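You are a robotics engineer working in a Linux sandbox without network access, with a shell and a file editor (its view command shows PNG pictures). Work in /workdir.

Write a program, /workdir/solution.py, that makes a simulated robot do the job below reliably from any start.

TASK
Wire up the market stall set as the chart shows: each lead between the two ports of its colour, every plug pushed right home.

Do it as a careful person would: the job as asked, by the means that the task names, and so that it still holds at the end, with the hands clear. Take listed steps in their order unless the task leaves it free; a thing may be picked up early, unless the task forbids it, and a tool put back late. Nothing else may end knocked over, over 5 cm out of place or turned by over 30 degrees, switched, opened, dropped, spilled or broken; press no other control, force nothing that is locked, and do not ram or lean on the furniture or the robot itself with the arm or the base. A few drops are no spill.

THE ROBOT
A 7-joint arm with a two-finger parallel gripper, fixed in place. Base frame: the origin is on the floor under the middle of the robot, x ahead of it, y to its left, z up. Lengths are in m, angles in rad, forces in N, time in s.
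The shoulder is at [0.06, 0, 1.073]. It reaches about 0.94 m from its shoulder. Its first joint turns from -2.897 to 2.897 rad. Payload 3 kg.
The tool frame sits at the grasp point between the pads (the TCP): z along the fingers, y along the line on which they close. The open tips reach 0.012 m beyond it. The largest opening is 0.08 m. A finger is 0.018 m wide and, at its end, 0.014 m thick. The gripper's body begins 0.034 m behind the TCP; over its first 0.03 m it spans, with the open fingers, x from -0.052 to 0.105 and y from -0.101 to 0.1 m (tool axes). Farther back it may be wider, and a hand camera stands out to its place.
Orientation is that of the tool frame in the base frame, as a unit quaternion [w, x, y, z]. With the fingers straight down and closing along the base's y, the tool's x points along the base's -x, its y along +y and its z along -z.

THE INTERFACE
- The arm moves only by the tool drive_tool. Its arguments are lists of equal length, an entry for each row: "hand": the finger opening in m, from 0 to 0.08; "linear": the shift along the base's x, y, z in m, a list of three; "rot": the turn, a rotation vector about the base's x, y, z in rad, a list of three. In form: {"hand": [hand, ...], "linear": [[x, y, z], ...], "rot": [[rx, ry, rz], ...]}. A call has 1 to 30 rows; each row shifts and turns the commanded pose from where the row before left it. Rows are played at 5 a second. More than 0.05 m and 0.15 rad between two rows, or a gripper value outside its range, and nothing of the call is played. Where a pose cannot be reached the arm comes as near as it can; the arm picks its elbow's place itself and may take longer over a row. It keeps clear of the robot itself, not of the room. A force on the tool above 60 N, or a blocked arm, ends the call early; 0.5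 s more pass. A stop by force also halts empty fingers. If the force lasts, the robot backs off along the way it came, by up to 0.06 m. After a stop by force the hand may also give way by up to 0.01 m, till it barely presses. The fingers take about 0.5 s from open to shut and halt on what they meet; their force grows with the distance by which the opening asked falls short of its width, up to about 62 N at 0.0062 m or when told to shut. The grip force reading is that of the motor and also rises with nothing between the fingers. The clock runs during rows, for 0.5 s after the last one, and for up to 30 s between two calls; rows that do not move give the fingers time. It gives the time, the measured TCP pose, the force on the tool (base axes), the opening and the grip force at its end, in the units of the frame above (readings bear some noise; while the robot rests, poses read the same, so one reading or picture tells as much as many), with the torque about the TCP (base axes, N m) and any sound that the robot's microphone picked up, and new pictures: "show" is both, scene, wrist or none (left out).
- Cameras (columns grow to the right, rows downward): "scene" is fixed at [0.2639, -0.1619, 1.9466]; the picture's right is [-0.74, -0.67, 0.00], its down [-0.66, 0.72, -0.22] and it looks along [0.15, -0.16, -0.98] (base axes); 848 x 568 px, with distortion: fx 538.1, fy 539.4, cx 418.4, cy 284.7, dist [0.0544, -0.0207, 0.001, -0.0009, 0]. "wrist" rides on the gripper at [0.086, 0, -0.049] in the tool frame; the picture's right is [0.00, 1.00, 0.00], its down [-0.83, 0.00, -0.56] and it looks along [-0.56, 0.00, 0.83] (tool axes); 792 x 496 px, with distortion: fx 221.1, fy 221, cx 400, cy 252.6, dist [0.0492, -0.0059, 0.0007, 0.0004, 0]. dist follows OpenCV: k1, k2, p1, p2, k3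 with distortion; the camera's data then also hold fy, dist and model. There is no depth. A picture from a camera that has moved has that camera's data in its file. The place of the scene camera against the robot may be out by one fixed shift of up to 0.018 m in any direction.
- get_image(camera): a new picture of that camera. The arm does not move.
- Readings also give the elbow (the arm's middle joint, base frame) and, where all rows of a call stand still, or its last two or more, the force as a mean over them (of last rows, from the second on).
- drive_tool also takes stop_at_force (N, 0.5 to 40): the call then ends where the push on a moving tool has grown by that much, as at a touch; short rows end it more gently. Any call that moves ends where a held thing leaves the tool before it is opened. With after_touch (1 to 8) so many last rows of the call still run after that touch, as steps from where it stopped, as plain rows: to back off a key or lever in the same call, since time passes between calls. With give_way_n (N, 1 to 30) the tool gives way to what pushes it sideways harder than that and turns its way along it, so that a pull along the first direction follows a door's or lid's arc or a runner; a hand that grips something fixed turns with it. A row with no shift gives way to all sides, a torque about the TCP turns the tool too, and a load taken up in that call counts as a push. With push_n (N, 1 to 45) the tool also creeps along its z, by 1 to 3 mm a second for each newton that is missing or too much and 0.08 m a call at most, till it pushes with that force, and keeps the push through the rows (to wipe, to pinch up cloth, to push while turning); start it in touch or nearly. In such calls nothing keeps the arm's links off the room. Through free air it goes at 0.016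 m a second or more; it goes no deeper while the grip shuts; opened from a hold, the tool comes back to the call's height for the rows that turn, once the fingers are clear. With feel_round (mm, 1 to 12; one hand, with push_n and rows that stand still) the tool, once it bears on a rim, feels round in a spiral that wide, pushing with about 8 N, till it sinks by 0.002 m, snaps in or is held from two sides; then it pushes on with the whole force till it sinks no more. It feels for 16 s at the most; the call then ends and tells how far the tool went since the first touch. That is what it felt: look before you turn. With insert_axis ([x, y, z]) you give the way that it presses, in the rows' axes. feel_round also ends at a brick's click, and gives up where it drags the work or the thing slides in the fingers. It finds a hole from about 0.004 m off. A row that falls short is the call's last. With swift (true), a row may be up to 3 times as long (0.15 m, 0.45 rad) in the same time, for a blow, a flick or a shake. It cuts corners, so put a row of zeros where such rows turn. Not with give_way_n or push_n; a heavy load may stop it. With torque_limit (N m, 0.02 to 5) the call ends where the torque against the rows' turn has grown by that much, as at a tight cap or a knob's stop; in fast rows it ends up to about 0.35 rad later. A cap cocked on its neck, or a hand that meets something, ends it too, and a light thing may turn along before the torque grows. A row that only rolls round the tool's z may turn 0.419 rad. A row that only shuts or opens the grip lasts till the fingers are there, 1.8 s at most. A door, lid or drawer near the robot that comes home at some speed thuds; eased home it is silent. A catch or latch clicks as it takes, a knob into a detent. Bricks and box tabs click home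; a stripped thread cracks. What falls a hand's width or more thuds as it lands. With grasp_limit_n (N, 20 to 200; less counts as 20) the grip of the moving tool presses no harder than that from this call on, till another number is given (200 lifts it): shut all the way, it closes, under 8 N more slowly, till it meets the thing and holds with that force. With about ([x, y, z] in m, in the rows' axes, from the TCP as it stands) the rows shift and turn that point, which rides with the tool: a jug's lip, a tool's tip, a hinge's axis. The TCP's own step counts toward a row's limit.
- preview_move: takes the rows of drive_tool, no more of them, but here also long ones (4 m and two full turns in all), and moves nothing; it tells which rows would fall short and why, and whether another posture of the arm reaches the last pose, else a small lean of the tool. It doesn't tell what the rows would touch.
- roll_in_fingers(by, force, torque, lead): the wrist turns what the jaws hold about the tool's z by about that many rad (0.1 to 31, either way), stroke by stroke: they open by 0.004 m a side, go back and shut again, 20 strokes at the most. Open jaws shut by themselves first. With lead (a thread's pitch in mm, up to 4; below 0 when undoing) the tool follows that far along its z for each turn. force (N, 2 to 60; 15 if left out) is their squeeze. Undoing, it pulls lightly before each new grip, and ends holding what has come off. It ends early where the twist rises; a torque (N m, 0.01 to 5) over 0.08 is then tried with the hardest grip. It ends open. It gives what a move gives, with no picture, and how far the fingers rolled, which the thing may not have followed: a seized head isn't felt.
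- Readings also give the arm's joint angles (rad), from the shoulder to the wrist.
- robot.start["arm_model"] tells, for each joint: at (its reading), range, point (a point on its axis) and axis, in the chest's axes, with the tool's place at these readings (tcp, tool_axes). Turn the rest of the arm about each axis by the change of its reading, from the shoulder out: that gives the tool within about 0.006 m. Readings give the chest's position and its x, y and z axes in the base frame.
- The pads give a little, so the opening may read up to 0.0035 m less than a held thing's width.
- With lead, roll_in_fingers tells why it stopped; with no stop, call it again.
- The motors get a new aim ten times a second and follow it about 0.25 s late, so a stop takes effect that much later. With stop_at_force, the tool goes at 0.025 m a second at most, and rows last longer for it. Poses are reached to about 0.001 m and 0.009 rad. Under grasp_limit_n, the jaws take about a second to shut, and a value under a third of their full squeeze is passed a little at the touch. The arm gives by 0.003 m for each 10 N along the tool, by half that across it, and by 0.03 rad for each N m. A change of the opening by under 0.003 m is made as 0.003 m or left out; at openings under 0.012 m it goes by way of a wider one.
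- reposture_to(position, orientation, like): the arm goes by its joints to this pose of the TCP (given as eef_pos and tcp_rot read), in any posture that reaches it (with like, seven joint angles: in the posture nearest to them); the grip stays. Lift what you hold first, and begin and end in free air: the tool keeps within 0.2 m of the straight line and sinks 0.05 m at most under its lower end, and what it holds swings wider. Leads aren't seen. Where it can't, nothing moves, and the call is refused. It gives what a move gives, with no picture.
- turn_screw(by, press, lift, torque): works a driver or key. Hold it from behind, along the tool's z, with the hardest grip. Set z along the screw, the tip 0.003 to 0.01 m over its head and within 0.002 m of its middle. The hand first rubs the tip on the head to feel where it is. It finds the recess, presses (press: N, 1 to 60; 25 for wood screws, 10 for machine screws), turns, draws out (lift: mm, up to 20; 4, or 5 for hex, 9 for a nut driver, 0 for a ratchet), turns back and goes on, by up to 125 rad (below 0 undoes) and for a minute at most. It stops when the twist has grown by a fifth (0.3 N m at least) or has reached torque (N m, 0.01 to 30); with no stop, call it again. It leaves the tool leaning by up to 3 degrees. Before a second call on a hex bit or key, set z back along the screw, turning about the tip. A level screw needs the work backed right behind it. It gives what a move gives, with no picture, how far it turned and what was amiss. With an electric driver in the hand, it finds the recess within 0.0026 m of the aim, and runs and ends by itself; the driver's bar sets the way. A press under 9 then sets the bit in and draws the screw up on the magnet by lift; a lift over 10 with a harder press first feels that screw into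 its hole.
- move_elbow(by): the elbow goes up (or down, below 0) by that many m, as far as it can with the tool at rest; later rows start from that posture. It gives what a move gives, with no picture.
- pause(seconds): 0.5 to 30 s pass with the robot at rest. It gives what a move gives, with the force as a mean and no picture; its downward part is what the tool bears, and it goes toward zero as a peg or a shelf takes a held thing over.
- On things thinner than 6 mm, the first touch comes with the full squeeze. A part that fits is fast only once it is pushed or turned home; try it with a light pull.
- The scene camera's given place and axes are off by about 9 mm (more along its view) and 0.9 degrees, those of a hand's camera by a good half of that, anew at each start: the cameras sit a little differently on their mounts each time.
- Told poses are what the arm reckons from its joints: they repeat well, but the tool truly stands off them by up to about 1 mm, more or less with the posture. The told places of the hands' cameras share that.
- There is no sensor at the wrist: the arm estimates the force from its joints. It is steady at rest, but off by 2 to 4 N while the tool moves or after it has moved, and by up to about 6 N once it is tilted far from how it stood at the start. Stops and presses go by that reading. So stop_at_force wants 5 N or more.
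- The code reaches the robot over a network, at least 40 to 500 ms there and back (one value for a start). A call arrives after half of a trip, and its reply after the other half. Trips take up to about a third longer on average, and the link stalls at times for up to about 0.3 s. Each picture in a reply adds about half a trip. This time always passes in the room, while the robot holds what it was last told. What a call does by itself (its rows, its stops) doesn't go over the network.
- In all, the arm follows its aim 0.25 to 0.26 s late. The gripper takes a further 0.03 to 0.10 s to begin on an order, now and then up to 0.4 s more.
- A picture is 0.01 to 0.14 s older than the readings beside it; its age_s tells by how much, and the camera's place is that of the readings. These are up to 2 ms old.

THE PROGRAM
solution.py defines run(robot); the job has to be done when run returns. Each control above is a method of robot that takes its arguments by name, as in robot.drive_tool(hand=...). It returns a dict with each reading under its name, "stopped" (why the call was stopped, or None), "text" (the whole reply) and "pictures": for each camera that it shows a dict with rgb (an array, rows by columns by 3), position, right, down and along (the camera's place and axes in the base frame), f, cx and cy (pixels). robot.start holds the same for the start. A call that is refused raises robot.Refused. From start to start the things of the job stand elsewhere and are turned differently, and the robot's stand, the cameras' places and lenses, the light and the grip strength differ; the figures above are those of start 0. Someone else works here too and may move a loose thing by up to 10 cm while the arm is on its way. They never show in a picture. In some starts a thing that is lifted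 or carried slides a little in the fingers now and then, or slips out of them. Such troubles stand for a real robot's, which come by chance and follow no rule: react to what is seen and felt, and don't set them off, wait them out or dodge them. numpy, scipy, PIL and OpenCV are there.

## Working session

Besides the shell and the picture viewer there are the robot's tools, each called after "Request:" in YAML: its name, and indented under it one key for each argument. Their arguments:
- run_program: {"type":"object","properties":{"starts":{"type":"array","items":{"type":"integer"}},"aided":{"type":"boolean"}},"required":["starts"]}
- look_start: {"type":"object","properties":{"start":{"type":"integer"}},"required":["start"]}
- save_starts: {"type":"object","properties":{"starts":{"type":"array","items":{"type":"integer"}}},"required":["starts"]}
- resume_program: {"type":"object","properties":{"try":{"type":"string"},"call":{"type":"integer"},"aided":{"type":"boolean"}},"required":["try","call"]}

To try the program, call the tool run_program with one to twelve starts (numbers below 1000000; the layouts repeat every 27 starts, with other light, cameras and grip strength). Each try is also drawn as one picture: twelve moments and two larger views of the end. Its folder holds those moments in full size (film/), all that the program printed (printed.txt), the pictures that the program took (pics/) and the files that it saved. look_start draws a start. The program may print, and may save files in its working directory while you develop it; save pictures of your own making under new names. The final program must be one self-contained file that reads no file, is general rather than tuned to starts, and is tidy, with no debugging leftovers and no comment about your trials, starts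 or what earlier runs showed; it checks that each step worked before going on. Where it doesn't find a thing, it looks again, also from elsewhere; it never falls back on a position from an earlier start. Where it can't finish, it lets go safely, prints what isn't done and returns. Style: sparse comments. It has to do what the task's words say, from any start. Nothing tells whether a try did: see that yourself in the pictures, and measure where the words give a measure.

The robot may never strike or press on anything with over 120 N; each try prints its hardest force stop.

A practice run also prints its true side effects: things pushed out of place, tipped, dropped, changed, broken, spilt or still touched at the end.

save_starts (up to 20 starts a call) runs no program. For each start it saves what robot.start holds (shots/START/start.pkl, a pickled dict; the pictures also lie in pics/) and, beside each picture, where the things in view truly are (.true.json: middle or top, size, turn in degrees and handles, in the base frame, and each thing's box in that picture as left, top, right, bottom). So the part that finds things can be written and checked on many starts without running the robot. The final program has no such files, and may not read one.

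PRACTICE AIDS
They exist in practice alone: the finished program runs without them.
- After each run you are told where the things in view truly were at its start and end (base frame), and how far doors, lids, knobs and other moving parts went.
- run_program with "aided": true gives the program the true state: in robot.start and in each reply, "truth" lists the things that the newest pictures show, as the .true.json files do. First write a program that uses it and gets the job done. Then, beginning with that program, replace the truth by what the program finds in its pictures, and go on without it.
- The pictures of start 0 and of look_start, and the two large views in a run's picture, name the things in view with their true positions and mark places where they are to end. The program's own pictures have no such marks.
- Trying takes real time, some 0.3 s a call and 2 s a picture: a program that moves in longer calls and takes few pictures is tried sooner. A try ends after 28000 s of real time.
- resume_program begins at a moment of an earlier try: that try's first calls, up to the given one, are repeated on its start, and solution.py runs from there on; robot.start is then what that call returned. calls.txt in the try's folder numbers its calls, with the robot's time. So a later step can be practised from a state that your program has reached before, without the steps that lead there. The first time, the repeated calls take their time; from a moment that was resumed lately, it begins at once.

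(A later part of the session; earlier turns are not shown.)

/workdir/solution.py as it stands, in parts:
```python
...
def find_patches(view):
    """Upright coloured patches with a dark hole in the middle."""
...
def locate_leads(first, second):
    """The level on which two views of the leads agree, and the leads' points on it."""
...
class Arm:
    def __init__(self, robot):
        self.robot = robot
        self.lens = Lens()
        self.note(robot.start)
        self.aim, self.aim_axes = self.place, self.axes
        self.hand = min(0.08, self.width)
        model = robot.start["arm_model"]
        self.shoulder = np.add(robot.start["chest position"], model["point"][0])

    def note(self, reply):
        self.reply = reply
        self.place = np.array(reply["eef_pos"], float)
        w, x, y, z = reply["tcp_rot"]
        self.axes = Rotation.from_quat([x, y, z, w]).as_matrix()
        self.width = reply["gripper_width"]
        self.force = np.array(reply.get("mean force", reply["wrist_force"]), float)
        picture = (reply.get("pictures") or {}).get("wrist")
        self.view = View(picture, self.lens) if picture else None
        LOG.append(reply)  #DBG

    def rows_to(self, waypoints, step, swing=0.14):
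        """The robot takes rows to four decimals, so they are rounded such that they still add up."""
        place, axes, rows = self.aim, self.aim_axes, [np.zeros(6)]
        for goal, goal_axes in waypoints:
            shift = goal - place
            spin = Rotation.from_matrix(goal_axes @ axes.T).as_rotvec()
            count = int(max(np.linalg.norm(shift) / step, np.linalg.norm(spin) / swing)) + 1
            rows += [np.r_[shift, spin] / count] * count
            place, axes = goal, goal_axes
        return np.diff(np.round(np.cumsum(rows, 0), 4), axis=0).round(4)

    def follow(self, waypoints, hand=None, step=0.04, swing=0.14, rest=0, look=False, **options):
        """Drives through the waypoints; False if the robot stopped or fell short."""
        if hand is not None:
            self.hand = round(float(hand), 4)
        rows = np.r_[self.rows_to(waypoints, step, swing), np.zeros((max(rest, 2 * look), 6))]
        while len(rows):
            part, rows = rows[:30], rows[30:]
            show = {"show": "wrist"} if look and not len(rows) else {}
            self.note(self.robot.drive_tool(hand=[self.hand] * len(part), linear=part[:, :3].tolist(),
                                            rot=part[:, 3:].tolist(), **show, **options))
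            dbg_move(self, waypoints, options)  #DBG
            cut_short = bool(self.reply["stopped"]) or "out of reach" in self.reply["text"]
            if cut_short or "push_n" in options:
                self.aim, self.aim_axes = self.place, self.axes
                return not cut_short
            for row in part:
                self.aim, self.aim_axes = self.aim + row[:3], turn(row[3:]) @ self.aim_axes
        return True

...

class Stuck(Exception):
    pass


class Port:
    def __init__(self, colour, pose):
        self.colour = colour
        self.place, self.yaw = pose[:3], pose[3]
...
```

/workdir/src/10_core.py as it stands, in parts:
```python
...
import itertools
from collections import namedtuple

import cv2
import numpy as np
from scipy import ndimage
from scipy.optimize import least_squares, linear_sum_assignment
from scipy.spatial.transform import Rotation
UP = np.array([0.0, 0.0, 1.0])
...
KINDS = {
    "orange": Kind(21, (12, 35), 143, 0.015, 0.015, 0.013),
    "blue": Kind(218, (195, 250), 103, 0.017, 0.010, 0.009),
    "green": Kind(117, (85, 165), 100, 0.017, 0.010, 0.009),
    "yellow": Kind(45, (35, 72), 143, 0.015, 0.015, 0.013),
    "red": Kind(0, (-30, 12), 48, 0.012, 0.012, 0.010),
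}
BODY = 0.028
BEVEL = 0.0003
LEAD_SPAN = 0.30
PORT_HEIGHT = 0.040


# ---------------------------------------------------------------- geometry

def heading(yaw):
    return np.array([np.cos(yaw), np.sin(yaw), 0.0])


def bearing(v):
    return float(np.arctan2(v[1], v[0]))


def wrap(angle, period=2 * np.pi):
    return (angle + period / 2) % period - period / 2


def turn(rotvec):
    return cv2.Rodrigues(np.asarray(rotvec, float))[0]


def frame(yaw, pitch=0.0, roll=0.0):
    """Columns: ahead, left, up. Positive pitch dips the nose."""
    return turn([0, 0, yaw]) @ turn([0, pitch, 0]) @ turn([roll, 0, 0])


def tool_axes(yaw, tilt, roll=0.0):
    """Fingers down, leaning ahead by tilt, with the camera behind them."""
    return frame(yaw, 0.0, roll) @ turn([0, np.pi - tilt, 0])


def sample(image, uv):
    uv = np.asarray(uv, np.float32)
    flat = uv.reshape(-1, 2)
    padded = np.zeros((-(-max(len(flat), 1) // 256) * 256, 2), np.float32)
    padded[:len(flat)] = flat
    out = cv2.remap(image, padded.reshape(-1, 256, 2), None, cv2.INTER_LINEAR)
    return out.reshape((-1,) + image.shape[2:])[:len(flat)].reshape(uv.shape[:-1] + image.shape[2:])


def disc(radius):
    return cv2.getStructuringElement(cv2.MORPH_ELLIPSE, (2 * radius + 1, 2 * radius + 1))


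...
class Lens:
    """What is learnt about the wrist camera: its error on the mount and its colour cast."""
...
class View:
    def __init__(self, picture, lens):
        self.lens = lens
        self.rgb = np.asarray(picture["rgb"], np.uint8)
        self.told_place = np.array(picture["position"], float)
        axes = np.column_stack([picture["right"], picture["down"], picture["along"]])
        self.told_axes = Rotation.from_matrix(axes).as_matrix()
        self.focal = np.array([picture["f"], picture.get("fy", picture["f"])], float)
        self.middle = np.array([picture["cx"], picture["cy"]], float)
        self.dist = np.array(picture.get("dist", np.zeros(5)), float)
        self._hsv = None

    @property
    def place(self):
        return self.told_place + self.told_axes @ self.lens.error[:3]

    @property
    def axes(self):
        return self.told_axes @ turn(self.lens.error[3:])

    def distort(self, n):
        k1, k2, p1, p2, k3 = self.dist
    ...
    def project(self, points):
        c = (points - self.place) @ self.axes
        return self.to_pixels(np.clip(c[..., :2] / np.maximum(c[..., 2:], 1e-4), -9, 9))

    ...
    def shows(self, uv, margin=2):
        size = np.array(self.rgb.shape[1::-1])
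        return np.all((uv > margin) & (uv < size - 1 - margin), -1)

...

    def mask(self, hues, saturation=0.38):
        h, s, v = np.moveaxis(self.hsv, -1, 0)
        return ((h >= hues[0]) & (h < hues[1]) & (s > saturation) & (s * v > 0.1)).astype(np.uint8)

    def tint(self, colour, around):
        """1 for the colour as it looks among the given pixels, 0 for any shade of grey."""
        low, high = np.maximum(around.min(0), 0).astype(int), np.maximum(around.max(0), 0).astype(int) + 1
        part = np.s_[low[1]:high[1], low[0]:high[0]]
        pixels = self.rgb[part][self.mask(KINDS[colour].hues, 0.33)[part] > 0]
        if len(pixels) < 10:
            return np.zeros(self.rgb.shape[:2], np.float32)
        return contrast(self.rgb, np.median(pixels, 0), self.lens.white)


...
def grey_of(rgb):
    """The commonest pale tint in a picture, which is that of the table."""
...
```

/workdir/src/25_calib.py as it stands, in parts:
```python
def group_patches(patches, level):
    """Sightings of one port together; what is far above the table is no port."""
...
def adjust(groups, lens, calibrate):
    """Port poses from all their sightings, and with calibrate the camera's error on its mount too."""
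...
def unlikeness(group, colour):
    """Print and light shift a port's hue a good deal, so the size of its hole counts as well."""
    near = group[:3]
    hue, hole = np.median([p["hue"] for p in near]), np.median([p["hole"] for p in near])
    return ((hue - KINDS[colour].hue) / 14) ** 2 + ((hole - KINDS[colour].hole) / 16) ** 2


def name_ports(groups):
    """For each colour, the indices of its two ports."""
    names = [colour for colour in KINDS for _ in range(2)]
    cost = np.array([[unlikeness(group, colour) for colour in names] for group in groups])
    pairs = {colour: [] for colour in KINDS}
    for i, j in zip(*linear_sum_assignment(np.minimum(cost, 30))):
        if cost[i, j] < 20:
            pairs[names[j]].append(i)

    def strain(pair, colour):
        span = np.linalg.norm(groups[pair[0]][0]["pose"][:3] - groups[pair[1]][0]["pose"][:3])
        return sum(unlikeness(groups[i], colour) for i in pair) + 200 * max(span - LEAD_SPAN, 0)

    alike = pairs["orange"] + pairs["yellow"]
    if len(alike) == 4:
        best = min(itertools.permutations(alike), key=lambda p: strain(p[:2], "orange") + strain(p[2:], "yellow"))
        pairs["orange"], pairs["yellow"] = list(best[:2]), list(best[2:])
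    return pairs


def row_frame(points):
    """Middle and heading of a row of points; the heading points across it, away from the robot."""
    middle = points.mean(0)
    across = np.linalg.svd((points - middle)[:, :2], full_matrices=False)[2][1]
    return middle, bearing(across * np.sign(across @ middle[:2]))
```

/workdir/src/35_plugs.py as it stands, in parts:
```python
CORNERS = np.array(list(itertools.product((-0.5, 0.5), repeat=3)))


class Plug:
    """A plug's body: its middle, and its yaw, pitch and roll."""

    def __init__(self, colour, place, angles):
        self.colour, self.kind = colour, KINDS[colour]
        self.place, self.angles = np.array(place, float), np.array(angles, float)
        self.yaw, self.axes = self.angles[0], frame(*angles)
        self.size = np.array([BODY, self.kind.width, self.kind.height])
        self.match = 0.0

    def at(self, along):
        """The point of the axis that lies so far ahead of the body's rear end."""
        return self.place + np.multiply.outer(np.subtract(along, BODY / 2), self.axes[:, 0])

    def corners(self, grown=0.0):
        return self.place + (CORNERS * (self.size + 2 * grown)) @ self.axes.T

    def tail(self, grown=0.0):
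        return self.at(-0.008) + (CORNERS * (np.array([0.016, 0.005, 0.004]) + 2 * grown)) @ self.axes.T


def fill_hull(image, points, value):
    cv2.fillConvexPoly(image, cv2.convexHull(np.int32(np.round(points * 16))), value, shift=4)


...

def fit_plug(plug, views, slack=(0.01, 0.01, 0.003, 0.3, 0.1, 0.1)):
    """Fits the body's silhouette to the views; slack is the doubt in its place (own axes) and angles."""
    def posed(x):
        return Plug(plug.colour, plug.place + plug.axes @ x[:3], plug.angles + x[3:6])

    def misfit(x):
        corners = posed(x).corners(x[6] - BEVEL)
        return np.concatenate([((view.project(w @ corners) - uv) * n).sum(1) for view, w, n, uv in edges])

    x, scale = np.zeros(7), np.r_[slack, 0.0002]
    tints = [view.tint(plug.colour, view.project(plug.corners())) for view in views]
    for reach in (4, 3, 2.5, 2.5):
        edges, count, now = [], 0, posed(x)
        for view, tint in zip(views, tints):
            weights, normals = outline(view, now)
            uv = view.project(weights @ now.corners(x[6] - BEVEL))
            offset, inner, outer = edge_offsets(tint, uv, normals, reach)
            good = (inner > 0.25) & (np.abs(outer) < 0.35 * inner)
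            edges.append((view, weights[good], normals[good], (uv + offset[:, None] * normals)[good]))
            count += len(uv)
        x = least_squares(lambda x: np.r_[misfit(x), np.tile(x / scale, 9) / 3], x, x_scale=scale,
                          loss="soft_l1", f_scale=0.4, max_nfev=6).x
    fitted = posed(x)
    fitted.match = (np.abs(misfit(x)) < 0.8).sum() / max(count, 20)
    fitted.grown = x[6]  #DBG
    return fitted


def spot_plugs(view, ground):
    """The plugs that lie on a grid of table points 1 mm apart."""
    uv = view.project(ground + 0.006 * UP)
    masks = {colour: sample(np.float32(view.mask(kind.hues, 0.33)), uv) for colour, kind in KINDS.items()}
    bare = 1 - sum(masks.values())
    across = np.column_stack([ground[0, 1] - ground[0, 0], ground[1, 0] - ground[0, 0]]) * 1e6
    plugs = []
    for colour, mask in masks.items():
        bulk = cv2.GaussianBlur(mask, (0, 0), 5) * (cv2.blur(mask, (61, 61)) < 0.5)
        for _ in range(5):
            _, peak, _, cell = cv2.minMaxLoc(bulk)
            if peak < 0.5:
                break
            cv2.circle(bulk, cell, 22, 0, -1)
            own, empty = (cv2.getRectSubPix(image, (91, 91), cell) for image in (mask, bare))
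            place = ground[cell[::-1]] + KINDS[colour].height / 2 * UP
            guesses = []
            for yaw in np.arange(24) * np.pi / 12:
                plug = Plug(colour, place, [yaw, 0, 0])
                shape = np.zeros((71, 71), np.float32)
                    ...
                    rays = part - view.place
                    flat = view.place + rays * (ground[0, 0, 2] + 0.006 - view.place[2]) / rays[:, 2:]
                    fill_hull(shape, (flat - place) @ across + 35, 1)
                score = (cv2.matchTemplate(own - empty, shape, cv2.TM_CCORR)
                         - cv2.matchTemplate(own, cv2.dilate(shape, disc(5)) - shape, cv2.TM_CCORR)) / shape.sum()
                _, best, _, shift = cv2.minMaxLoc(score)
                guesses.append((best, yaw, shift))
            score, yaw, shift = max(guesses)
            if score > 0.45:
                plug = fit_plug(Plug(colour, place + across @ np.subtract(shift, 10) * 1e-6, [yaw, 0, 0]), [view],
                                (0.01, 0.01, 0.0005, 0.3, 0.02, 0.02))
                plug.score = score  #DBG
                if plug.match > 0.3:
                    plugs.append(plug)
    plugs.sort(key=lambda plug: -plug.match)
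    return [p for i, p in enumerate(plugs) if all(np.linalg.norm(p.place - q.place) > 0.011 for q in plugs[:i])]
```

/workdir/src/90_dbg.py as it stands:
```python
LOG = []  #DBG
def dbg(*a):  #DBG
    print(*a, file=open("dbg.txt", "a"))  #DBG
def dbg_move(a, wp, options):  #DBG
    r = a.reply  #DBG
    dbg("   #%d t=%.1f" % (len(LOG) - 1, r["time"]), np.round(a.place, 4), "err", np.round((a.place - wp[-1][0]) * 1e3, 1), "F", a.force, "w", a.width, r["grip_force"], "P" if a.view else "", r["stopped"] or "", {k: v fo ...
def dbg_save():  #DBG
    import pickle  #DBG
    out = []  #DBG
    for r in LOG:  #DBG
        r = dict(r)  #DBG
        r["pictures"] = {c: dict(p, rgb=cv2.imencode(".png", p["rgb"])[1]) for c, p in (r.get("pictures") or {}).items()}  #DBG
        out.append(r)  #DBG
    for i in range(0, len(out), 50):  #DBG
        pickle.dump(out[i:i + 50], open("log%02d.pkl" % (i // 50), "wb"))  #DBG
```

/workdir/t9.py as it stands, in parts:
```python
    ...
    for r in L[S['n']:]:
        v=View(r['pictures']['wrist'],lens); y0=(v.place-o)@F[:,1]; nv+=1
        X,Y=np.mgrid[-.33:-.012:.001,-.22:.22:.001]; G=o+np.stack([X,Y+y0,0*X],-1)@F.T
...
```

```bash
cd /workdir && python - <<'E'
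import re
s=open('src/10_core.py').read()
s=s.replace("from scipy import ndimage\n","").replace("least_squares, linear_sum_assignment","least_squares").replace("BEVEL = 0.0003","BEVEL = 0.0006").replace("LEAD_SPAN = 0.30\n","")
s=s.replace("BODY = 0.028",'''# the chart's ports from left to right; the first is on the loose drawer, the last on the loose battery
CHART = ["orange", "orange", "blue", "blue", "green", "yellow", "green", "yellow", "red", "red"]
BODY = 0.028''').replace("(12, 35)","(11, 35)").replace("(-30, 12)","(-30, 11)")
s=s.replace('''    def tint(self''','''    @cached_property
    def leads(self):
        """A mask for each lead's colour, without the fringe that blur adds."""
        chroma = self.hsv[..., 1] * self.hsv[..., 2]
        core = chroma > 0.42 * cv2.dilate(chroma, disc(3))
        return {colour: np.float32(self.mask(kind.hues, 0.33) & core) for colour, kind in KINDS.items()}

    def tint(self''').replace("self.mask(KINDS[colour].hues, 0.33)[part]","self.leads[colour][part]")
a=s.index("    @property\n    def hsv"); b=s.index("    def mask(")
s=s[:a]+'''    @cached_property
    def hsv(self):
        rgb = cv2.GaussianBlur(np.float32(self.rgb), (0, 0), 0.6)
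        white = grey_of(self.rgb) if self.lens.white is None else self.lens.white
        hsv = cv2.cvtColor(rgb * np.float32(white.mean() / white / 255), cv2.COLOR_RGB2HSV)
        hsv[..., 0] = (hsv[..., 0] + 60) % 360 - 60
        return hsv

'''+s[b:]
s=s.replace("        self._hsv = None\n","").replace("from collections import namedtuple\n","from collections import namedtuple\nfrom functools import cached_property\n")
s=s.replace('''

# ---------------------------------------------------------------- geometry''','''

class Stuck(Exception):
    pass


# ---------------------------------------------------------------- geometry''')
s=s.replace('''def sample(image''','''def box_gap(points, box):
    """Least distance from the points to a box given by two corners; below zero inside it."""
    out = np.maximum(np.subtract(box[0], points), np.subtract(points, box[1]))
    return (np.linalg.norm(np.maximum(out, 0), axis=-1) + np.minimum(out.max(-1), 0)).min()


def lattice(*ticks):
    return np.array(list(itertools.product(*ticks)), float)


def sample(image''')
open('src/10_core.py','w').write(s)

s=open('src/25_calib.py').read()
a=s.index("def name_ports"); b=s.index("def row_frame")
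open('src/25_calib.py','w').write(s[:a]+s[b:])

s=open('src/35_plugs.py').read()
s=s.replace("np.array(list(itertools.product((-0.5, 0.5), repeat=3)))","lattice(*[(-0.5, 0.5)] * 3)")
s=s.replace("{colour: sample(np.float32(view.mask(kind.hues, 0.33)), uv) for colour, kind in KINDS.items()}","{colour: sample(mask, uv) for colour, mask in view.leads.items()}")
s=s.replace("if peak < 0.5:","if peak < 0.45:")
a=s.index("            if score > 0.45:"); b=s.index("    plugs.sort(")
s=s[:a]+'''            if score < 0.4:
                continue
            plug = Plug(colour, place + across @ np.subtract(shift, 10) * 1e-6, [yaw, 0, 0])
            plug = fit_plug(plug, [view], FLAT)
            beyond = np.arange(0.002, 0.03, 0.002)
            wide = cv2.dilate(view.leads[colour], disc(2))
            behind, ahead = (sample(wide, view.project(plug.at(along))).sum() for along in (-beyond, BODY + beyond))
            if ahead > behind + 3:
                plug = fit_plug(Plug(colour, plug.place, [plug.yaw + np.pi, 0, 0]), [view], FLAT)
            plug.score = score  #DBG
            if plug.match > 0.45:
                plugs.append(plug)
'''+s[b:]
s=s.replace("all(np.linalg.norm(p.place - q.place) > 0.011 for q in plugs[:i])]","all(q.gap(p.place[None]) > 0.004 for q in plugs[:i])]")
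s=s.replace('''    def tail(self''','''    def gap(self, points):
        return box_gap((points - self.place) @ self.axes, (-self.size / 2, self.size / 2 + [self.kind.nose, 0, 0]))

    def tail(self''')
s=s.replace("slack=(0.01, 0.01, 0.003, 0.3, 0.1, 0.1)","slack").replace("\n\n\nclass Plug:",'''
# doubt in a plug's place (along its own axes) and in its angles
FLAT = (0.01, 0.01, 0.0005, 0.3, 0.02, 0.02)
LYING = (0.01, 0.01, 0.002, 0.3, 0.06, 0.06)
HELD = (0.0005, 0.002, 0.003, 0.002, 0.01, 0.06)
SEATED = (0.005, 0.0005, 0.0005, 0.02, 0.02, 0.02)


class Plug:''').replace('"""Fits the body\'s silhouette to the views; slack is the doubt in its place (own axes) and angles."""','"""Fits the body\'s silhouette to the views."""')
s+='''def trace_cable(view, plug, level):
    """Points 6 mm apart along the cable behind a plug, each with the heading towards the plug."""
    own = cv2.GaussianBlur(view.leads[plug.colour], (0, 0), 1.5)
    image = own + 0.25 * (sum(view.leads.values()) - view.leads[plug.colour])
    point, yaw, trace = plug.at(-0.01), plug.yaw, []
    for _ in range(20):
        bends = np.linspace(-0.4, 0.4, 17)
        sag = 0.15 * (level + CABLE / 2 - point[2])
        steps = np.array([sag * UP - 0.006 * heading(yaw + bend) for bend in bends])
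        scores = sample(image, view.project(point + np.multiply.outer([0.7, 1.0, 1.5, 2.0], steps))).mean(0)
        best = np.argmax(scores - 0.2 * np.abs(bends))
        if scores[best] < 0.2:
            break
        point, yaw = point + steps[best], yaw + bends[best]
        trace.append((point, yaw))
    return trace


def occupied(points, views, own=()):
    """Which points hold a piece of a lead, as far as the views agree; own are boxes to leave out."""
    maybe, seen = np.ones(len(points), bool), np.zeros(len(points), bool)
    for view in views:
        image = sum(view.leads.values())
        for corners in own:
            if ((corners - view.place) @ view.axes[:, 2]).min() > 0.01:
                fill_hull(image, view.project(corners), -1)
        uv = view.project(points)
        value = sample(image, np.round(uv))
        maybe &= (value != 0) | ~view.shows(uv)
        seen |= value > 0
    return maybe & seen


'''
open('src/35_plugs.py','w').write(s)
s=open('src/10_core.py').read().replace("BEVEL =","CABLE = 0.004\nBEVEL =");open('src/10_core.py','w').write(s)
E
cat > src/40_arm.py <<'E'
# ---------------------------------------------------------------- arm

def hand_points():
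    """Points on the hand in the tool frame: its body with rounded ends, the box in front, camera and flange."""
    across = np.linspace(-0.101, 0.101, 102)
    half = np.interp(np.abs(across), [0.088, 0.097, 0.101], [0.02, 0.016, 0.01])
    ring = [0.05 * heading(angle) - depth * UP for angle in np.arange(12) * np.pi / 6 for depth in (0.12, 0.2)]
    return np.concatenate(
        [np.column_stack([side * half, across, np.full(102, z)]) for side in (-1, 1) for z in (-0.038, -0.07, -0.1)]
        + [lattice((-0.053, -0.04), (-0.016, 0, 0.016), (-0.047, -0.066, -0.085)),
           lattice((0.08, 0.088, 0.096), np.linspace(-0.018, 0.018, 5), (-0.051,)),
           lattice((0.111,), np.linspace(-0.018, 0.018, 5), (-0.07,)), ring])


def finger_points(opening):
    across = opening / 2 + np.array([0, 0.007, 0.014])
    return lattice((-0.009, 0, 0.009), np.r_[across, -across], (0.012, 0.002))


def finger_drop(tilt):
    """How far the lowest corner of a finger lies below the TCP."""
    return 0.009 * abs(np.sin(tilt)) + 0.012 * np.cos(tilt)


HAND = hand_points()


class Arm:
    def __init__(self, robot):
        self.robot = robot
        self.lens = Lens()
        self.sounds = []
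        self.note(robot.start)
        self.aim, self.aim_axes = self.place, self.axes
        self.hand = min(0.08, self.width)
        model = robot.start["arm_model"]
        shoulder, elbow, wrist = (np.array(model["point"][i]) for i in (1, 3, 5))
        self.shoulder = shoulder + robot.start["chest position"]
        self.span = np.linalg.norm(elbow - shoulder) + np.linalg.norm(wrist - elbow)
        self.wrist_back = abs((wrist - model["tcp"]) @ model["axis"][6])
        self.wrist_out = np.linalg.norm(np.cross(wrist - model["tcp"], model["axis"][6]))

    def note(self, reply):
        self.reply = reply
        self.place = np.array(reply["eef_pos"], float)
        w, x, y, z = reply["tcp_rot"]
        self.axes = Rotation.from_quat([x, y, z, w]).as_matrix()
        self.width = reply["gripper_width"]
        self.force = np.array(reply.get("mean force", reply["wrist_force"]), float)
        picture = (reply.get("pictures") or {}).get("wrist")
        self.view = View(picture, self.lens) if picture else None
        if reply.get("heard"):
            self.sounds.append(str(reply["heard"]))
        LOG.append(reply)  #DBG

    def heard(self, sound):
        return any(sound in words for words in self.sounds)

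    def reach_left(self, place, axes):
        x, y, z = (place - self.shoulder) @ axes
        return self.span - np.hypot(z - self.wrist_back, np.hypot(x, y) - self.wrist_out)

    def within_reach(self, place, axes):
        while self.reach_left(place, axes) < 0.015:
            place = place - 0.01 * heading(bearing(place - self.shoulder))
        return place

    def easy_tilt(self, place, tilt):
        """Near the shoulder the wrist cannot lean the fingers far ahead."""
        return min(tilt, max(0.1, 2.2 * (np.linalg.norm((place - self.shoulder)[:2]) - 0.36)))

    def rows_to(self, waypoints, step, swing):
        """The robot takes rows to four decimals, so they are rounded such that they still add up."""
        place, axes, rows = self.aim, self.aim_axes, [np.zeros(6)]
        for goal, goal_axes in waypoints:
            shift = goal - place
            spin = Rotation.from_matrix(goal_axes @ axes.T).as_rotvec()
            count = int(max(np.linalg.norm(shift) / step, np.linalg.norm(spin) / swing)) + 1
            rows += [np.r_[shift, spin] / count] * count
            place, axes = goal, goal_axes
        return np.diff(np.round(np.cumsum(rows, 0), 4), axis=0).round(4)

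    def poses_along(self, waypoints):
        place, axes = self.aim, self.aim_axes
        for row in self.rows_to(waypoints, 0.015, 0.12):
            place, axes = place + row[:3], turn(row[3:]) @ axes
            yield place, axes

    def can_follow(self, waypoints):
        rows = self.rows_to(waypoints, 1.0, 2.0)
        try:
            text = self.robot.preview_move(hand=[self.hand] * len(rows), linear=rows[:, :3].tolist(),
                                           rot=rows[:, 3:].tolist())["text"]
        except self.robot.Refused:
            return False
        dbg("   preview", text[:200])  #DBG
        return "short" not in text

    def follow(self, waypoints, hand=None, step=0.04, swing=0.14, rest=0, look=False, **options):
        """Drives through the waypoints; False if the robot stopped or fell short."""
        if hand is not None:
            self.hand = round(float(hand), 4)
        rows = np.r_[self.rows_to(waypoints, step, swing), np.zeros((max(rest, 2 * look), 6))]
        while len(rows):
            part, rows = rows[:30], rows[30:]
            show = {"show": "wrist"} if look and not len(rows) else {}
            self.note(self.robot.drive_tool(hand=[self.hand] * len(part), linear=part[:, :3].tolist(),
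                                            rot=part[:, 3:].tolist(), **show, **options))
            dbg_move(self, waypoints, options)  #DBG
            cut_short = bool(self.reply["stopped"]) or "out of reach" in self.reply["text"]
            if cut_short or "push_n" in options:
                self.aim, self.aim_axes, self.view = self.place, self.axes, None
                return not cut_short
            for row in part:
                self.aim, self.aim_axes = self.aim + row[:3], turn(row[3:]) @ self.aim_axes
        return True

    def go(self, place=None, axes=None, **options):
        return self.follow([(self.aim if place is None else place, self.aim_axes if axes is None else axes)], **options)

    def look(self, place=None, axes=None, **options):
        self.go(place, axes, look=True, **options)
        return self.picture()

    def picture(self):
        if self.view is None:
            self.view = View(self.robot.get_image(camera="wrist")["pictures"]["wrist"], self.lens)
        return self.view

    def unwind(self, place):
        """Goes by the joints to a place in free air, ending with the elbow up and the wrist straight."""
        azimuth = bearing(place - self.shoulder)
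        x, y, z, w = Rotation.from_matrix(tool_axes(azimuth, 0.0)).as_quat()
        try:
            self.note(self.robot.reposture_to(position=place.tolist(), orientation=[w, x, y, z],
                                              like=[azimuth, 0.0, 0.0, 2.1, 0.0, 1.0, 0.0]))
        except self.robot.Refused:
            return
        dbg("   #%d unwound" % (len(LOG) - 1), self.reply["joint angles"])  #DBG
        self.aim, self.aim_axes = self.place, self.axes


E
cat > src/50_survey.py <<'E'
# ---------------------------------------------------------------- stall

# boxes in the frame of a port: ahead, left, up
DRAWER = ((0.0, -0.068, -0.04), (0.28, 0.152, 0.055))
BATTERY = ((0.0, -0.123, -0.04), (0.2, 0.037, 0.09))
MODEM_FOOT = ((0.0, -0.052, -0.04), (0.05, 0.09, 0.075))
SEATED_PLUG = ((-0.045, -0.009, -0.008), (0.0, 0.009, 0.008))
BATTERY_MIDDLE = np.array([0.1, -0.043, 0.0])
HANDLE = np.array([0.13, -0.043, 0.118])


class Port:
    def __init__(self, colour, place=None, yaw=0.0, body=None):
        self.colour, self.place, self.yaw, self.body = colour, place, yaw, body
        self.filled = False

    @property
    def axes(self):
        return frame(self.yaw)

    def at(self, ahead, left=0.0, up=0.0):
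        return self.place + self.axes @ [ahead, left, up]

    def local(self, points):
        return (points - self.place) @ self.axes


class Stall:
    """The row of devices. Its frame lies on the table, under the faces of the fixed ones."""

    def __init__(self, places):
        middle, self.yaw = row_frame(places)
        self.origin, self.axes = middle - PORT_HEIGHT * UP, frame(self.yaw)
        self.level = self.origin[2]
        self.ports = [Port(CHART[0], body=DRAWER), *(Port(c, p, self.yaw) for c, p in zip(CHART[1:], places)),
                      Port(CHART[-1], body=BATTERY)]
        left, right = self.local(places[[0, -1]])[:, 1]
        self.fixed = ((0.0, right - 0.03, 0.0), (0.3, left + 0.035, 0.3))

    def at(self, ahead, left, up):
        return self.origin + self.axes @ [ahead, left, up]

    def local(self, points):
        return (points - self.origin) @ self.axes

    def clearance(self, points, ports=None):
        gaps = [box_gap(self.local(points), self.fixed)]
        for port in ports or self.ports:
            if port.body and port.place is not None:
                gaps.append(box_gap(port.local(points), port.body))
            if port.filled:
                gaps.append(box_gap(port.local(points), SEATED_PLUG))
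        return min(gaps)


def find_row(arm):
    """The table's rough level, and the middle and heading of the row of leads."""
    first = arm.picture()
    height = arm.place[2]
    out = bearing(arm.place - arm.shoulder)
    for azimuth in (None, 0.0, 0.7, -0.7):
        if azimuth is not None:
            out = azimuth
            first = arm.look(np.r_[(arm.shoulder + 0.38 * heading(out))[:2], height], tool_axes(out, 0.0))
        aside = heading(out - np.copysign(np.pi / 2, out))
        second = arm.look(arm.aim + 0.12 * aside, tool_axes(0.5 * out, -0.1), hand=0.08)
        level, points = locate_leads(first, second)
        if len(points) >= 80:
            return (level, *row_frame(points))
    raise Stuck("the leads were not found")


def match_chart(groups, poses, yaw):
    """The places of the eight fixed ports, if the sightings hold them in one line and in the chart's order."""
    local = poses[:, :3] @ frame(yaw)
    order = [i for i in np.argsort(-local[:, 1]) if abs(local[i, 2] - np.median(local[:, 2])) < 0.005]
    best, least = None, 60
    for chosen in map(list, itertools.combinations(order, len(CHART) - 2)):
        middle, across = row_frame(poses[chosen, :3])
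        cost = sum(unlikeness(groups[i], colour) for i, colour in zip(chosen, CHART[1:]))
        if cost < least and np.abs((poses[chosen, :3] - middle) @ heading(across)).max() < 0.004:
            best, least = poses[chosen, :3], cost
    dbg("chart", least, len(order), len(groups))  #DBG
    return best


def survey(arm):
    """The stall with its fixed ports, and all the sightings of ports."""
    level, middle, yaw = find_row(arm)
    middle[2] = level
    arm.lens.white = grey_of(arm.look(middle + frame(yaw) @ [0.08, 0, 0.22], tool_axes(yaw, 0.15)).rgb)
    patches, greys = find_patches(arm.view), []

    def look(place, towards, tilt):
        axes = tool_axes(towards, arm.easy_tilt(place, tilt))
        place = arm.within_reach(place, axes)
        if not arm.go(place, axes, look=True):
            arm.go(np.r_[arm.aim[:2], level + SAFE_HEIGHT] - 0.05 * heading(yaw))
            arm.unwind(np.r_[place[:2], level + SAFE_HEIGHT] - 0.05 * heading(yaw))
            arm.go(place, axes, look=True)
        view = arm.picture()
        patches.extend(find_patches(view))
        greys.append(grey_of(view.rgb[:view.rgb.shape[0] // 2]))

    def sighted():
        return np.array([group[0]["pose"] for group in group_patches(patches, level)]).reshape(-1, 4)

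    for sides, height in (((0.27, -0.25), 0.17), ((0.4, 0.13, -0.13, -0.36), 0.2)):
        for side in sides:
            poses = sighted()
            if len(poses) >= 3:
                yaw += np.median(wrap(poses[:, 3] - yaw))
                middle += heading(yaw) * (np.median((poses[:, :3] - middle) @ heading(yaw)) - 0.25)
            look(middle + frame(yaw) @ [0.08, side, height], yaw, 0.4)
        poses = sighted()
        if len(poses) < 4:
            continue
        # Close views with the hand turned various ways tell the camera's error from the ports' places.
        yaw += np.median(wrap(poses[:, 3] - yaw))
        local = poses[:, :3] @ frame(yaw)
        local = local[np.abs(local[:, 0] - np.median(local[:, 0])) < 0.12]
        stations = np.linspace(local[:, 1].min() + 0.02, local[:, 1].max() - 0.02, 10)
        swings = [(0.45, 0.25, 0.09), (-0.45, 0.65, 0.055), (0.45, 0.65, 0.055), (-0.45, 0.25, 0.09)]
        for i, side in enumerate(stations):
            swing, tilt, rise = (0.0, 0.5, 0.05) if i in (0, len(stations) - 1) else swings[i % 4]
            front = local[np.abs(local[:, 1] - side) < 0.2, 0].min(initial=np.median(local[:, 0]))
            target = frame(yaw) @ [front, side, np.median(local[:, 2]) + rise]
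            look(target - (0.1 if swing else 0.08) * heading(yaw + swing), yaw + swing, tilt)
        arm.lens.white = np.median(greys, 0)
        groups = [group for group in group_patches(patches, level) if len(group) > 1]
        places = match_chart(groups, adjust(groups, arm.lens, calibrate=True), yaw) if groups else None
        dbg("cal", arm.lens.error, [len(g) for g in groups], [(round(float(g[0]["hue"])), round(float(g[0]["hole"]))) for g in groups])  #DBG
        if places is not None:
            return Stall(places), patches
    raise Stuck("the ports were not found")


def find_handle(view, stall, near):
    """The battery's port as told by the orange bar of its handle, or None."""
    ahead, left = np.mgrid[-0.16:0.16:0.001, -0.16:0.16:0.001]
    points = np.r_[near[:2], stall.level + PORT_HEIGHT + HANDLE[2]] + np.stack([ahead, left, 0 * left], -1) @ stall.axes.T
    mask = sample(view.leads["orange"] + view.leads["red"], view.project(points))
    guesses = []
    for yaw in np.radians(np.arange(-60, 61, 2)):
        bar = np.zeros((131, 131), np.float32)
        fill_hull(bar, (CORNERS * [20, 112, 0] @ frame(yaw).T)[:, 1::-1] + 65, 1)
        _, score, _, cell = cv2.minMaxLoc(cv2.filter2D(mask, -1, (2 * bar - cv2.dilate(bar, disc(7))) / bar.sum()))
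        guesses.append((score, stall.yaw + yaw, cell))
    score, yaw, cell = max(guesses)
    dbg("handle", score, np.degrees(yaw - stall.yaw), stall.local(points[cell[::-1]]))  #DBG
    return Port("red", points[cell[::-1]] - frame(yaw) @ HANDLE, yaw, BATTERY) if score > 0.45 else None


E
cat > src/60_work.py <<'E'
# ---------------------------------------------------------------- moving and looking

class Scout:
    """Moves the hand about the stall and keeps track of what is loose there."""

    def __init__(self, arm, stall):
        self.arm, self.stall = arm, stall
        self.lying = []

    def clearance(self, place, axes):
        return self.stall.clearance(place + np.r_[HAND, finger_points(self.arm.hand)] @ axes.T)

    def route(self, place, axes):
        """Waypoints to a pose that keep above the leads and off the devices."""
        arm, stall = self.arm, self.stall
        ends = [(arm.aim, arm.aim_axes), (place, axes)]
        needed = min(0.012, *(self.clearance(*end) - 0.002 for end in ends))
        for front in (1.0, -0.1, -0.15, -0.22):
            route = []
            for end, end_axes in ends:
                ahead, left, up = stall.local(end)
                route.append((stall.at(min(ahead, front), left, max(up, CARRY_HEIGHT)), end_axes))
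            route.append(ends[1])
            if all(self.clearance(*pose) >= needed for pose in arm.poses_along(route)):
                break
        return route

    def unwind(self, towards):
        arm, stall = self.arm, self.stall
        start, end = (stall.at(min(p[0], -0.15), p[1], SAFE_HEIGHT) for p in map(stall.local, (arm.aim, towards)))
        arm.go(arm.aim + 0.04 * UP)
        arm.go(arm.within_reach(start, arm.aim_axes))
        if stall.local(arm.place)[2] > 0.15:
            arm.unwind(arm.within_reach(end, tool_axes(0.0, 0.0)))

    def travel(self, place, axes, **options):
        if self.arm.follow(self.route(place, axes), **options):
            return True
        self.unwind(place)
        return self.arm.follow(self.route(place, axes), **options)

    def look_from(self, place, yaw, tilt, hand=0.03):
        axes = tool_axes(yaw, self.arm.easy_tilt(place, tilt))
        place = self.arm.within_reach(place, axes)
        while self.clearance(place, axes) < 0.02:
            place = place - 0.01 * self.stall.axes[:, 0]
        self.travel(place, axes, hand=hand, look=True)
        return self.arm.picture()

    def note_plugs(self, view, left):
        stall = self.stall
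        ahead, side = np.mgrid[-0.34:0.02:0.001, left - 0.22:left + 0.22:0.001]
        plugs = spot_plugs(view, stall.origin + np.stack([ahead, side, 0 * side], -1) @ stall.axes.T)

        def in_view(plug):
            sight = plug.place + np.outer(np.linspace(0, 0.5, 30), view.place - plug.place)
            return (abs(stall.local(plug.place)[1] - left) < 0.19 and view.shows(view.project(plug.corners())).all()
                    and stall.clearance(sight) > 0.002)

        plugs = list(filter(in_view, plugs))
        kept = [p for p in self.lying if not in_view(p) and all(q.gap(p.place[None]) > 0.004 for q in plugs)]
        self.lying = []
        for colour in KINDS:
            wanted = sum(port.colour == colour and not port.filled for port in stall.ports)
            known = [plug for plug in plugs + kept if plug.colour == colour]
            self.lying += sorted(known, key=lambda plug: plug.match < 0.7)[:wanted]
        dbg("  plugs", *["%s%s %.0f m%.2f" % (p.colour[0], np.round(stall.local(p.place)[:2] * 1e3), np.degrees(wrap(p.yaw - stall.yaw)), p.match) for p in plugs])  #DBG
        return [plug for plug in plugs if plug in self.lying]

    def look_down(self, point, height=0.115, swing=0.0):
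        """A steep view of a point on the table, and the plugs that it shows."""
        yaw = self.stall.yaw + swing
        view = self.look_from(np.r_[point[:2], self.stall.level + height] - 0.015 * heading(yaw), yaw, 0.05)
        return view, self.note_plugs(view, self.stall.local(point)[1])

    def sweep(self, enough, sides=(0.33, 0.0, -0.33), ahead=-0.17):
        if self.stall.local(self.arm.aim)[1] < 0:
            sides = sides[::-1]
        for side in sides:
            if not enough():
                self.look_down(self.stall.at(ahead, side, 0), height=0.16)

    def place_loose(self, port, patches, sightings):
        """Takes a loose port's pose from those patches that lie past its end of the row."""
        stall = self.stall
        neighbour, outward = (stall.ports[1], 1) if port.body is DRAWER else (stall.ports[-2], -1)
        for group in group_patches(patches, stall.level):
            ahead, left, up = neighbour.local(group[0]["pose"][:3])
            if (len(group) >= sightings and 0.05 < np.hypot(ahead, left) < 0.3 and left * outward > -0.02
                    and abs(up) < 0.012 and unlikeness(group, port.colour) < 20):
                pose = adjust([group], self.arm.lens, calibrate=False)[0]
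                if abs(pose[2] - neighbour.place[2]) < 0.004:
                    port.place, port.yaw = pose[:3], pose[3]
                    dbg("loose", port.colour, len(group), np.round(neighbour.local(port.place) * 1e3, 1), np.degrees(port.yaw - stall.yaw))  #DBG
                    return True
        return False

    def look_at_port(self, port):
        """Finds a loose port afresh, from where it was last seen or else along its end of the row."""
        stall = self.stall
        beside = stall.ports[1].at(0, 0.13) if port.body is DRAWER else stall.ports[-2].at(0, -0.11)
        patches = []
        for swing, back in ((0.4, 0.07), (-0.3, 0.07), (0.0, 0.16), (0.5, 0.12), (-0.5, 0.12), (0.15, 0.08)):
            target, yaw = (beside, stall.yaw) if port.place is None else (port.place, port.yaw)
            place = target + 0.06 * UP - (back + 0.08 * (port.place is None)) * heading(yaw + swing)
            patches += find_patches(self.look_from(place, yaw + swing, 0.45, hand=0.08))
            if self.place_loose(port, patches, 2):
                return True
            self.place_loose(port, patches, 1)
        return False

    def look_at_battery(self):
        """Finds the battery by its handle, which shows even when the modem hides its port."""
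        modem, port = self.stall.ports[-2:]
        for side, back in ((-0.14, 0.05), (-0.2, 0.1), (-0.07, 0.1)):
            view = self.look_from(modem.at(-back, side, 0.3), self.stall.yaw, 0.1, hand=0.08)
            found = find_handle(view, self.stall, modem.at(0.12, -0.14))
            if found:
                port.place, port.yaw = found.place, found.yaw
                return True
        return False


# ---------------------------------------------------------------- making room

def home_pose(port, hold):
    """The tool's pose when a plug that is held in this way is home."""
    above = FINGER_LIFT + finger_drop(hold.tilt) - KINDS[port.colour].height / 2
    return port.at(hold.along - BODY, 0, above), tool_axes(port.yaw, hold.tilt)


def room_at(stall, port, hold, loose=None):
    place, axes = home_pose(port, hold)
    return stall.clearance(place + HAND @ axes.T, loose and [loose])


def shifted_battery(port, shift, swing):
    yaw = port.yaw + swing
    return Port(port.colour, port.at(*BATTERY_MIDDLE) + shift - frame(yaw) @ BATTERY_MIDDLE, yaw, BATTERY)


def battery_route(stall):
    """The least move of the battery, sideways first, that lets the hand at both red ports."""
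    modem, port = stall.ports[-2:]
    low, high = BATTERY
    foot = lattice(np.linspace(low[0], high[0], 11), np.linspace(low[1], high[1], 9), [0])
    moves = lattice(np.arange(-8, 8) * 0.01, np.arange(-9, 1) * 0.01, np.arange(-4, 11) * 0.07)
    effort = np.column_stack([np.hypot(moves[:, 0], moves[:, 1]) / MOST_SHIFT, np.abs(moves[:, 2]) / MOST_SWING])
    for ahead, left, swing in moves[np.argsort(np.linalg.norm(effort, 3, axis=1))]:
        moved = shifted_battery(port, stall.axes @ [ahead, left, 0], swing)
        outline = modem.local(moved.place + foot @ moved.axes.T)
        if box_gap(outline, MODEM_FOOT) < 0.01 or outline[:, 0].max() > 0.29 or outline[:, 1].min() < -0.34:
            continue
        astray = [shifted_battery(moved, stall.axes @ [error, 0.008, 0], 0) for error in (-0.008, 0.008)]
        if all(room_at(stall, p, SHORT_HOLD, loose) > 0.002 for loose in astray for p in (loose, modem)):
            return [shifted_battery(port, stall.axes @ [0, left, 0], swing), moved]
    return None


def slide_battery(scout, route):
    """Slides the battery by its handle through the given poses of its port."""
    arm, port = scout.arm, scout.stall.ports[-1]

    def at_handle(pose, rise=0.0):
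        return pose.at(*HANDLE) + rise * UP, tool_axes(pose.yaw, 0.42) @ turn([0, 0, -np.pi / 2])

    def above(place, axes):
        return [(place - 0.06 * axes[:, 2], axes), (place + 0.13 * UP - 0.1 * scout.stall.axes[:, 0], axes)]

    place, axes = at_handle(port)
    way_in = above(place, axes)[::-1]
    if not arm.can_follow(way_in + [at_handle(pose) for pose in [port] + route]):
        scout.unwind(place)
    if arm.follow(way_in, hand=0.045) and arm.go(place, step=0.01, stop_at_force=10):
        arm.go(hand=0.0, rest=3)
        if 0.01 < arm.width < 0.022:
            # Bearing part of its weight keeps it from tipping.
            arm.follow([at_handle(pose, 0.006) for pose in [port] + route], step=0.004, swing=0.035, rest=2)
            port.yaw = bearing(np.cross(arm.axes[:, 0], UP))
            port.place = np.r_[(arm.place - port.axes @ HANDLE)[:2], port.place[2]]
            arm.go(np.r_[arm.place[:2], place[2]], arm.axes, step=0.002)
        arm.go(hand=0.045, rest=2)
    arm.follow(above(arm.aim, arm.aim_axes) + [(scout.stall.ports[-2].at(-0.1, -0.14, 0.24), tool_axes(port.yaw, 0.1))])


def make_room_at_battery(scout):
    stall = scout.stall
    modem, port = stall.ports[-2:]
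    for _ in range(3):
        if min(room_at(stall, modem, LONG_HOLD), room_at(stall, port, LONG_HOLD)) > 0.002:
            return
        route = scout.look_at_battery() and battery_route(stall)
        if not route:
            return
        dbg("battery", *[(np.round(modem.local(p.place) * 1e3), round(np.degrees(p.yaw - stall.yaw))) for p in [port] + route])  #DBG
        slide_battery(scout, route)
        scout.look_at_port(port)


def put_battery_back(scout, first):
    """Brings the battery back near its first pose, if it had to go far."""
    port = scout.stall.ports[-1]

    def moved():
        return port.at(*BATTERY_MIDDLE) - first.at(*BATTERY_MIDDLE), wrap(port.yaw - first.yaw)

    def near():
        shift, swing = moved()
        return np.linalg.norm(shift) < MOST_SHIFT and abs(swing) < MOST_SWING

    for _ in range(3):
        if near() or not scout.look_at_battery():
            break
        shift, swing = moved()
        shift *= min(1, 0.7 * MOST_SHIFT / max(np.linalg.norm(shift), 1e-6))
        slide_battery(scout, [shifted_battery(first, shift, np.clip(swing, -0.75 * MOST_SWING, 0.75 * MOST_SWING))])
        scout.look_at_battery()
    return near()


def make_room_at_drawer(scout):
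    """Eases the drawer back if it stands out so far that it keeps the hand from the printer."""
    arm, stall = scout.arm, scout.stall
    port, printer = stall.ports[:2]
    for _ in range(3):
        if room_at(stall, printer, LONG_HOLD) > 0.002:
            return
        way = min(-printer.local(port.at(0, DRAWER[0][1]))[0] - 0.022, 0.03)
        axes = tool_axes(port.yaw, 0.7)
        if scout.travel(port.at(-0.035, -0.035, 0.025), axes, hand=0.0):
            arm.go(port.at(way - 0.01, -0.035, 0.025), step=0.002, stop_at_force=40)
            port.place = port.at(port.local(arm.place)[0] + 0.0146)
            arm.go(arm.aim - 0.04 * port.axes[:, 0], step=0.01)
        scout.look_at_port(port)


# ---------------------------------------------------------------- plugging

Grip = namedtuple("Grip", "place yaw tilt width direct")


class Fitter(Scout):
    def find_plugs(self, colour):
        """A steep view of this lead, and its loose plugs."""
        wanted = sum(port.colour == colour and not port.filled for port in self.stall.ports)

        def known():
            return [plug for plug in self.lying if plug.colour == colour]

        self.sweep(known)
        if known():
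            middle = np.mean([plug.place for plug in known()], 0)
            self.look_down(middle - 0.045 * self.stall.axes[:, 1] * (len(known()) == 1))
        self.sweep(lambda: len(known()) >= wanted)
        self.sweep(lambda: len(known()) >= wanted, (0.45, 0.17, -0.17, -0.42), -0.1)
        return known()

    def next_move(self, plugs, ports):
        """The left plug goes to the left port. That one goes first which does not cross its mate."""
        def left(thing):
            return self.stall.local(thing.place)[1]

        if len(plugs) < 2:
            return plugs[0], min(ports, key=lambda port: abs(left(port) - left(plugs[0])))
        plugs = sorted(plugs, key=left, reverse=True)
        inward = [left(plugs[0]) - left(ports[0]), left(ports[1]) - left(plugs[1])]
        first = np.argmin([abs(way) + 10 * max(way - 0.02, 0) for way in inward])
        return plugs[first], ports[first]

    def hold_for(self, port):
        short_will_do = (room_at(self.stall, port, SHORT_HOLD) > 0.002
                         and self.arm.reach_left(*home_pose(port, SHORT_HOLD)) > 0.008)
        return SHORT_HOLD if short_will_do else LONG_HOLD

    def grips(self, plug, hold, trace):
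        """The grips that can plug it in, then those that can only move it."""
        def grip(point, yaw, tilt, lift, width, direct=False):
            if not direct and abs(wrap(yaw - bearing(point - self.arm.shoulder))) > 1.9:
                yaw += np.pi
            return Grip(np.r_[point[:2], self.stall.level + lift + finger_drop(tilt)], yaw, tilt, width, direct)

        width, over_cable = plug.kind.width, CABLE + 0.0012
        raised = max(plug.at(0)[2] - self.stall.level - plug.kind.height / 2 - 0.001, 0)
        if abs(wrap(plug.yaw - self.stall.yaw)) < 1.7:
            yield grip(plug.at(hold.along), plug.yaw, hold.tilt, FINGER_LIFT + raised, width, True)
            if hold is SHORT_HOLD:
                yield grip(plug.at(hold.along + 0.001), plug.yaw, hold.tilt, over_cable, width, True)
        for tilt in (0.1, 0.45):
            for lift, along in itertools.product((0.002, over_cable), (0.012, 0.022, 0.003)):
                yield grip(plug.at(along), plug.yaw, tilt, lift, width)
            for point, yaw in trace[2::3]:
                yield grip(point, yaw, tilt / 2, 0.0, CABLE)

    def choose_grip(self, plug, views, port, skip):
        """The first grip with room for the hand and nothing else under or between the fingers."""
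        trace = trace_cable(views[0], plug, self.stall.level)
        own = [plug.corners(0.0012), plug.tail(0.0025)]
        own += [point + CORNERS * [0.008, CABLE + 0.003, CABLE + 0.002] @ frame(yaw).T for point, yaw in trace]
        others = [other for other in self.lying if plug.gap(other.place[None]) > 0.004]
        rated = []
        for grip in self.grips(plug, self.hold_for(port), trace):
            axes = tool_axes(grip.yaw, grip.tilt)
            hand = grip.place + np.r_[HAND, finger_points(grip.width + SPARE_OPENING)] @ axes.T
            if (min(self.stall.clearance(hand + rise * UP) for rise in (0, 0.02, 0.04)) < 0.003
                    or self.arm.reach_left(grip.place, axes) < 0.003):
                continue
            half = (grip.width + SPARE_OPENING) / 2 + 0.014
            jaws = grip.place + lattice(np.linspace(-0.009, 0.009, 7), np.arange(-half, half, 0.002),
                                        np.linspace(-0.004, 0.012, 7)) @ axes.T
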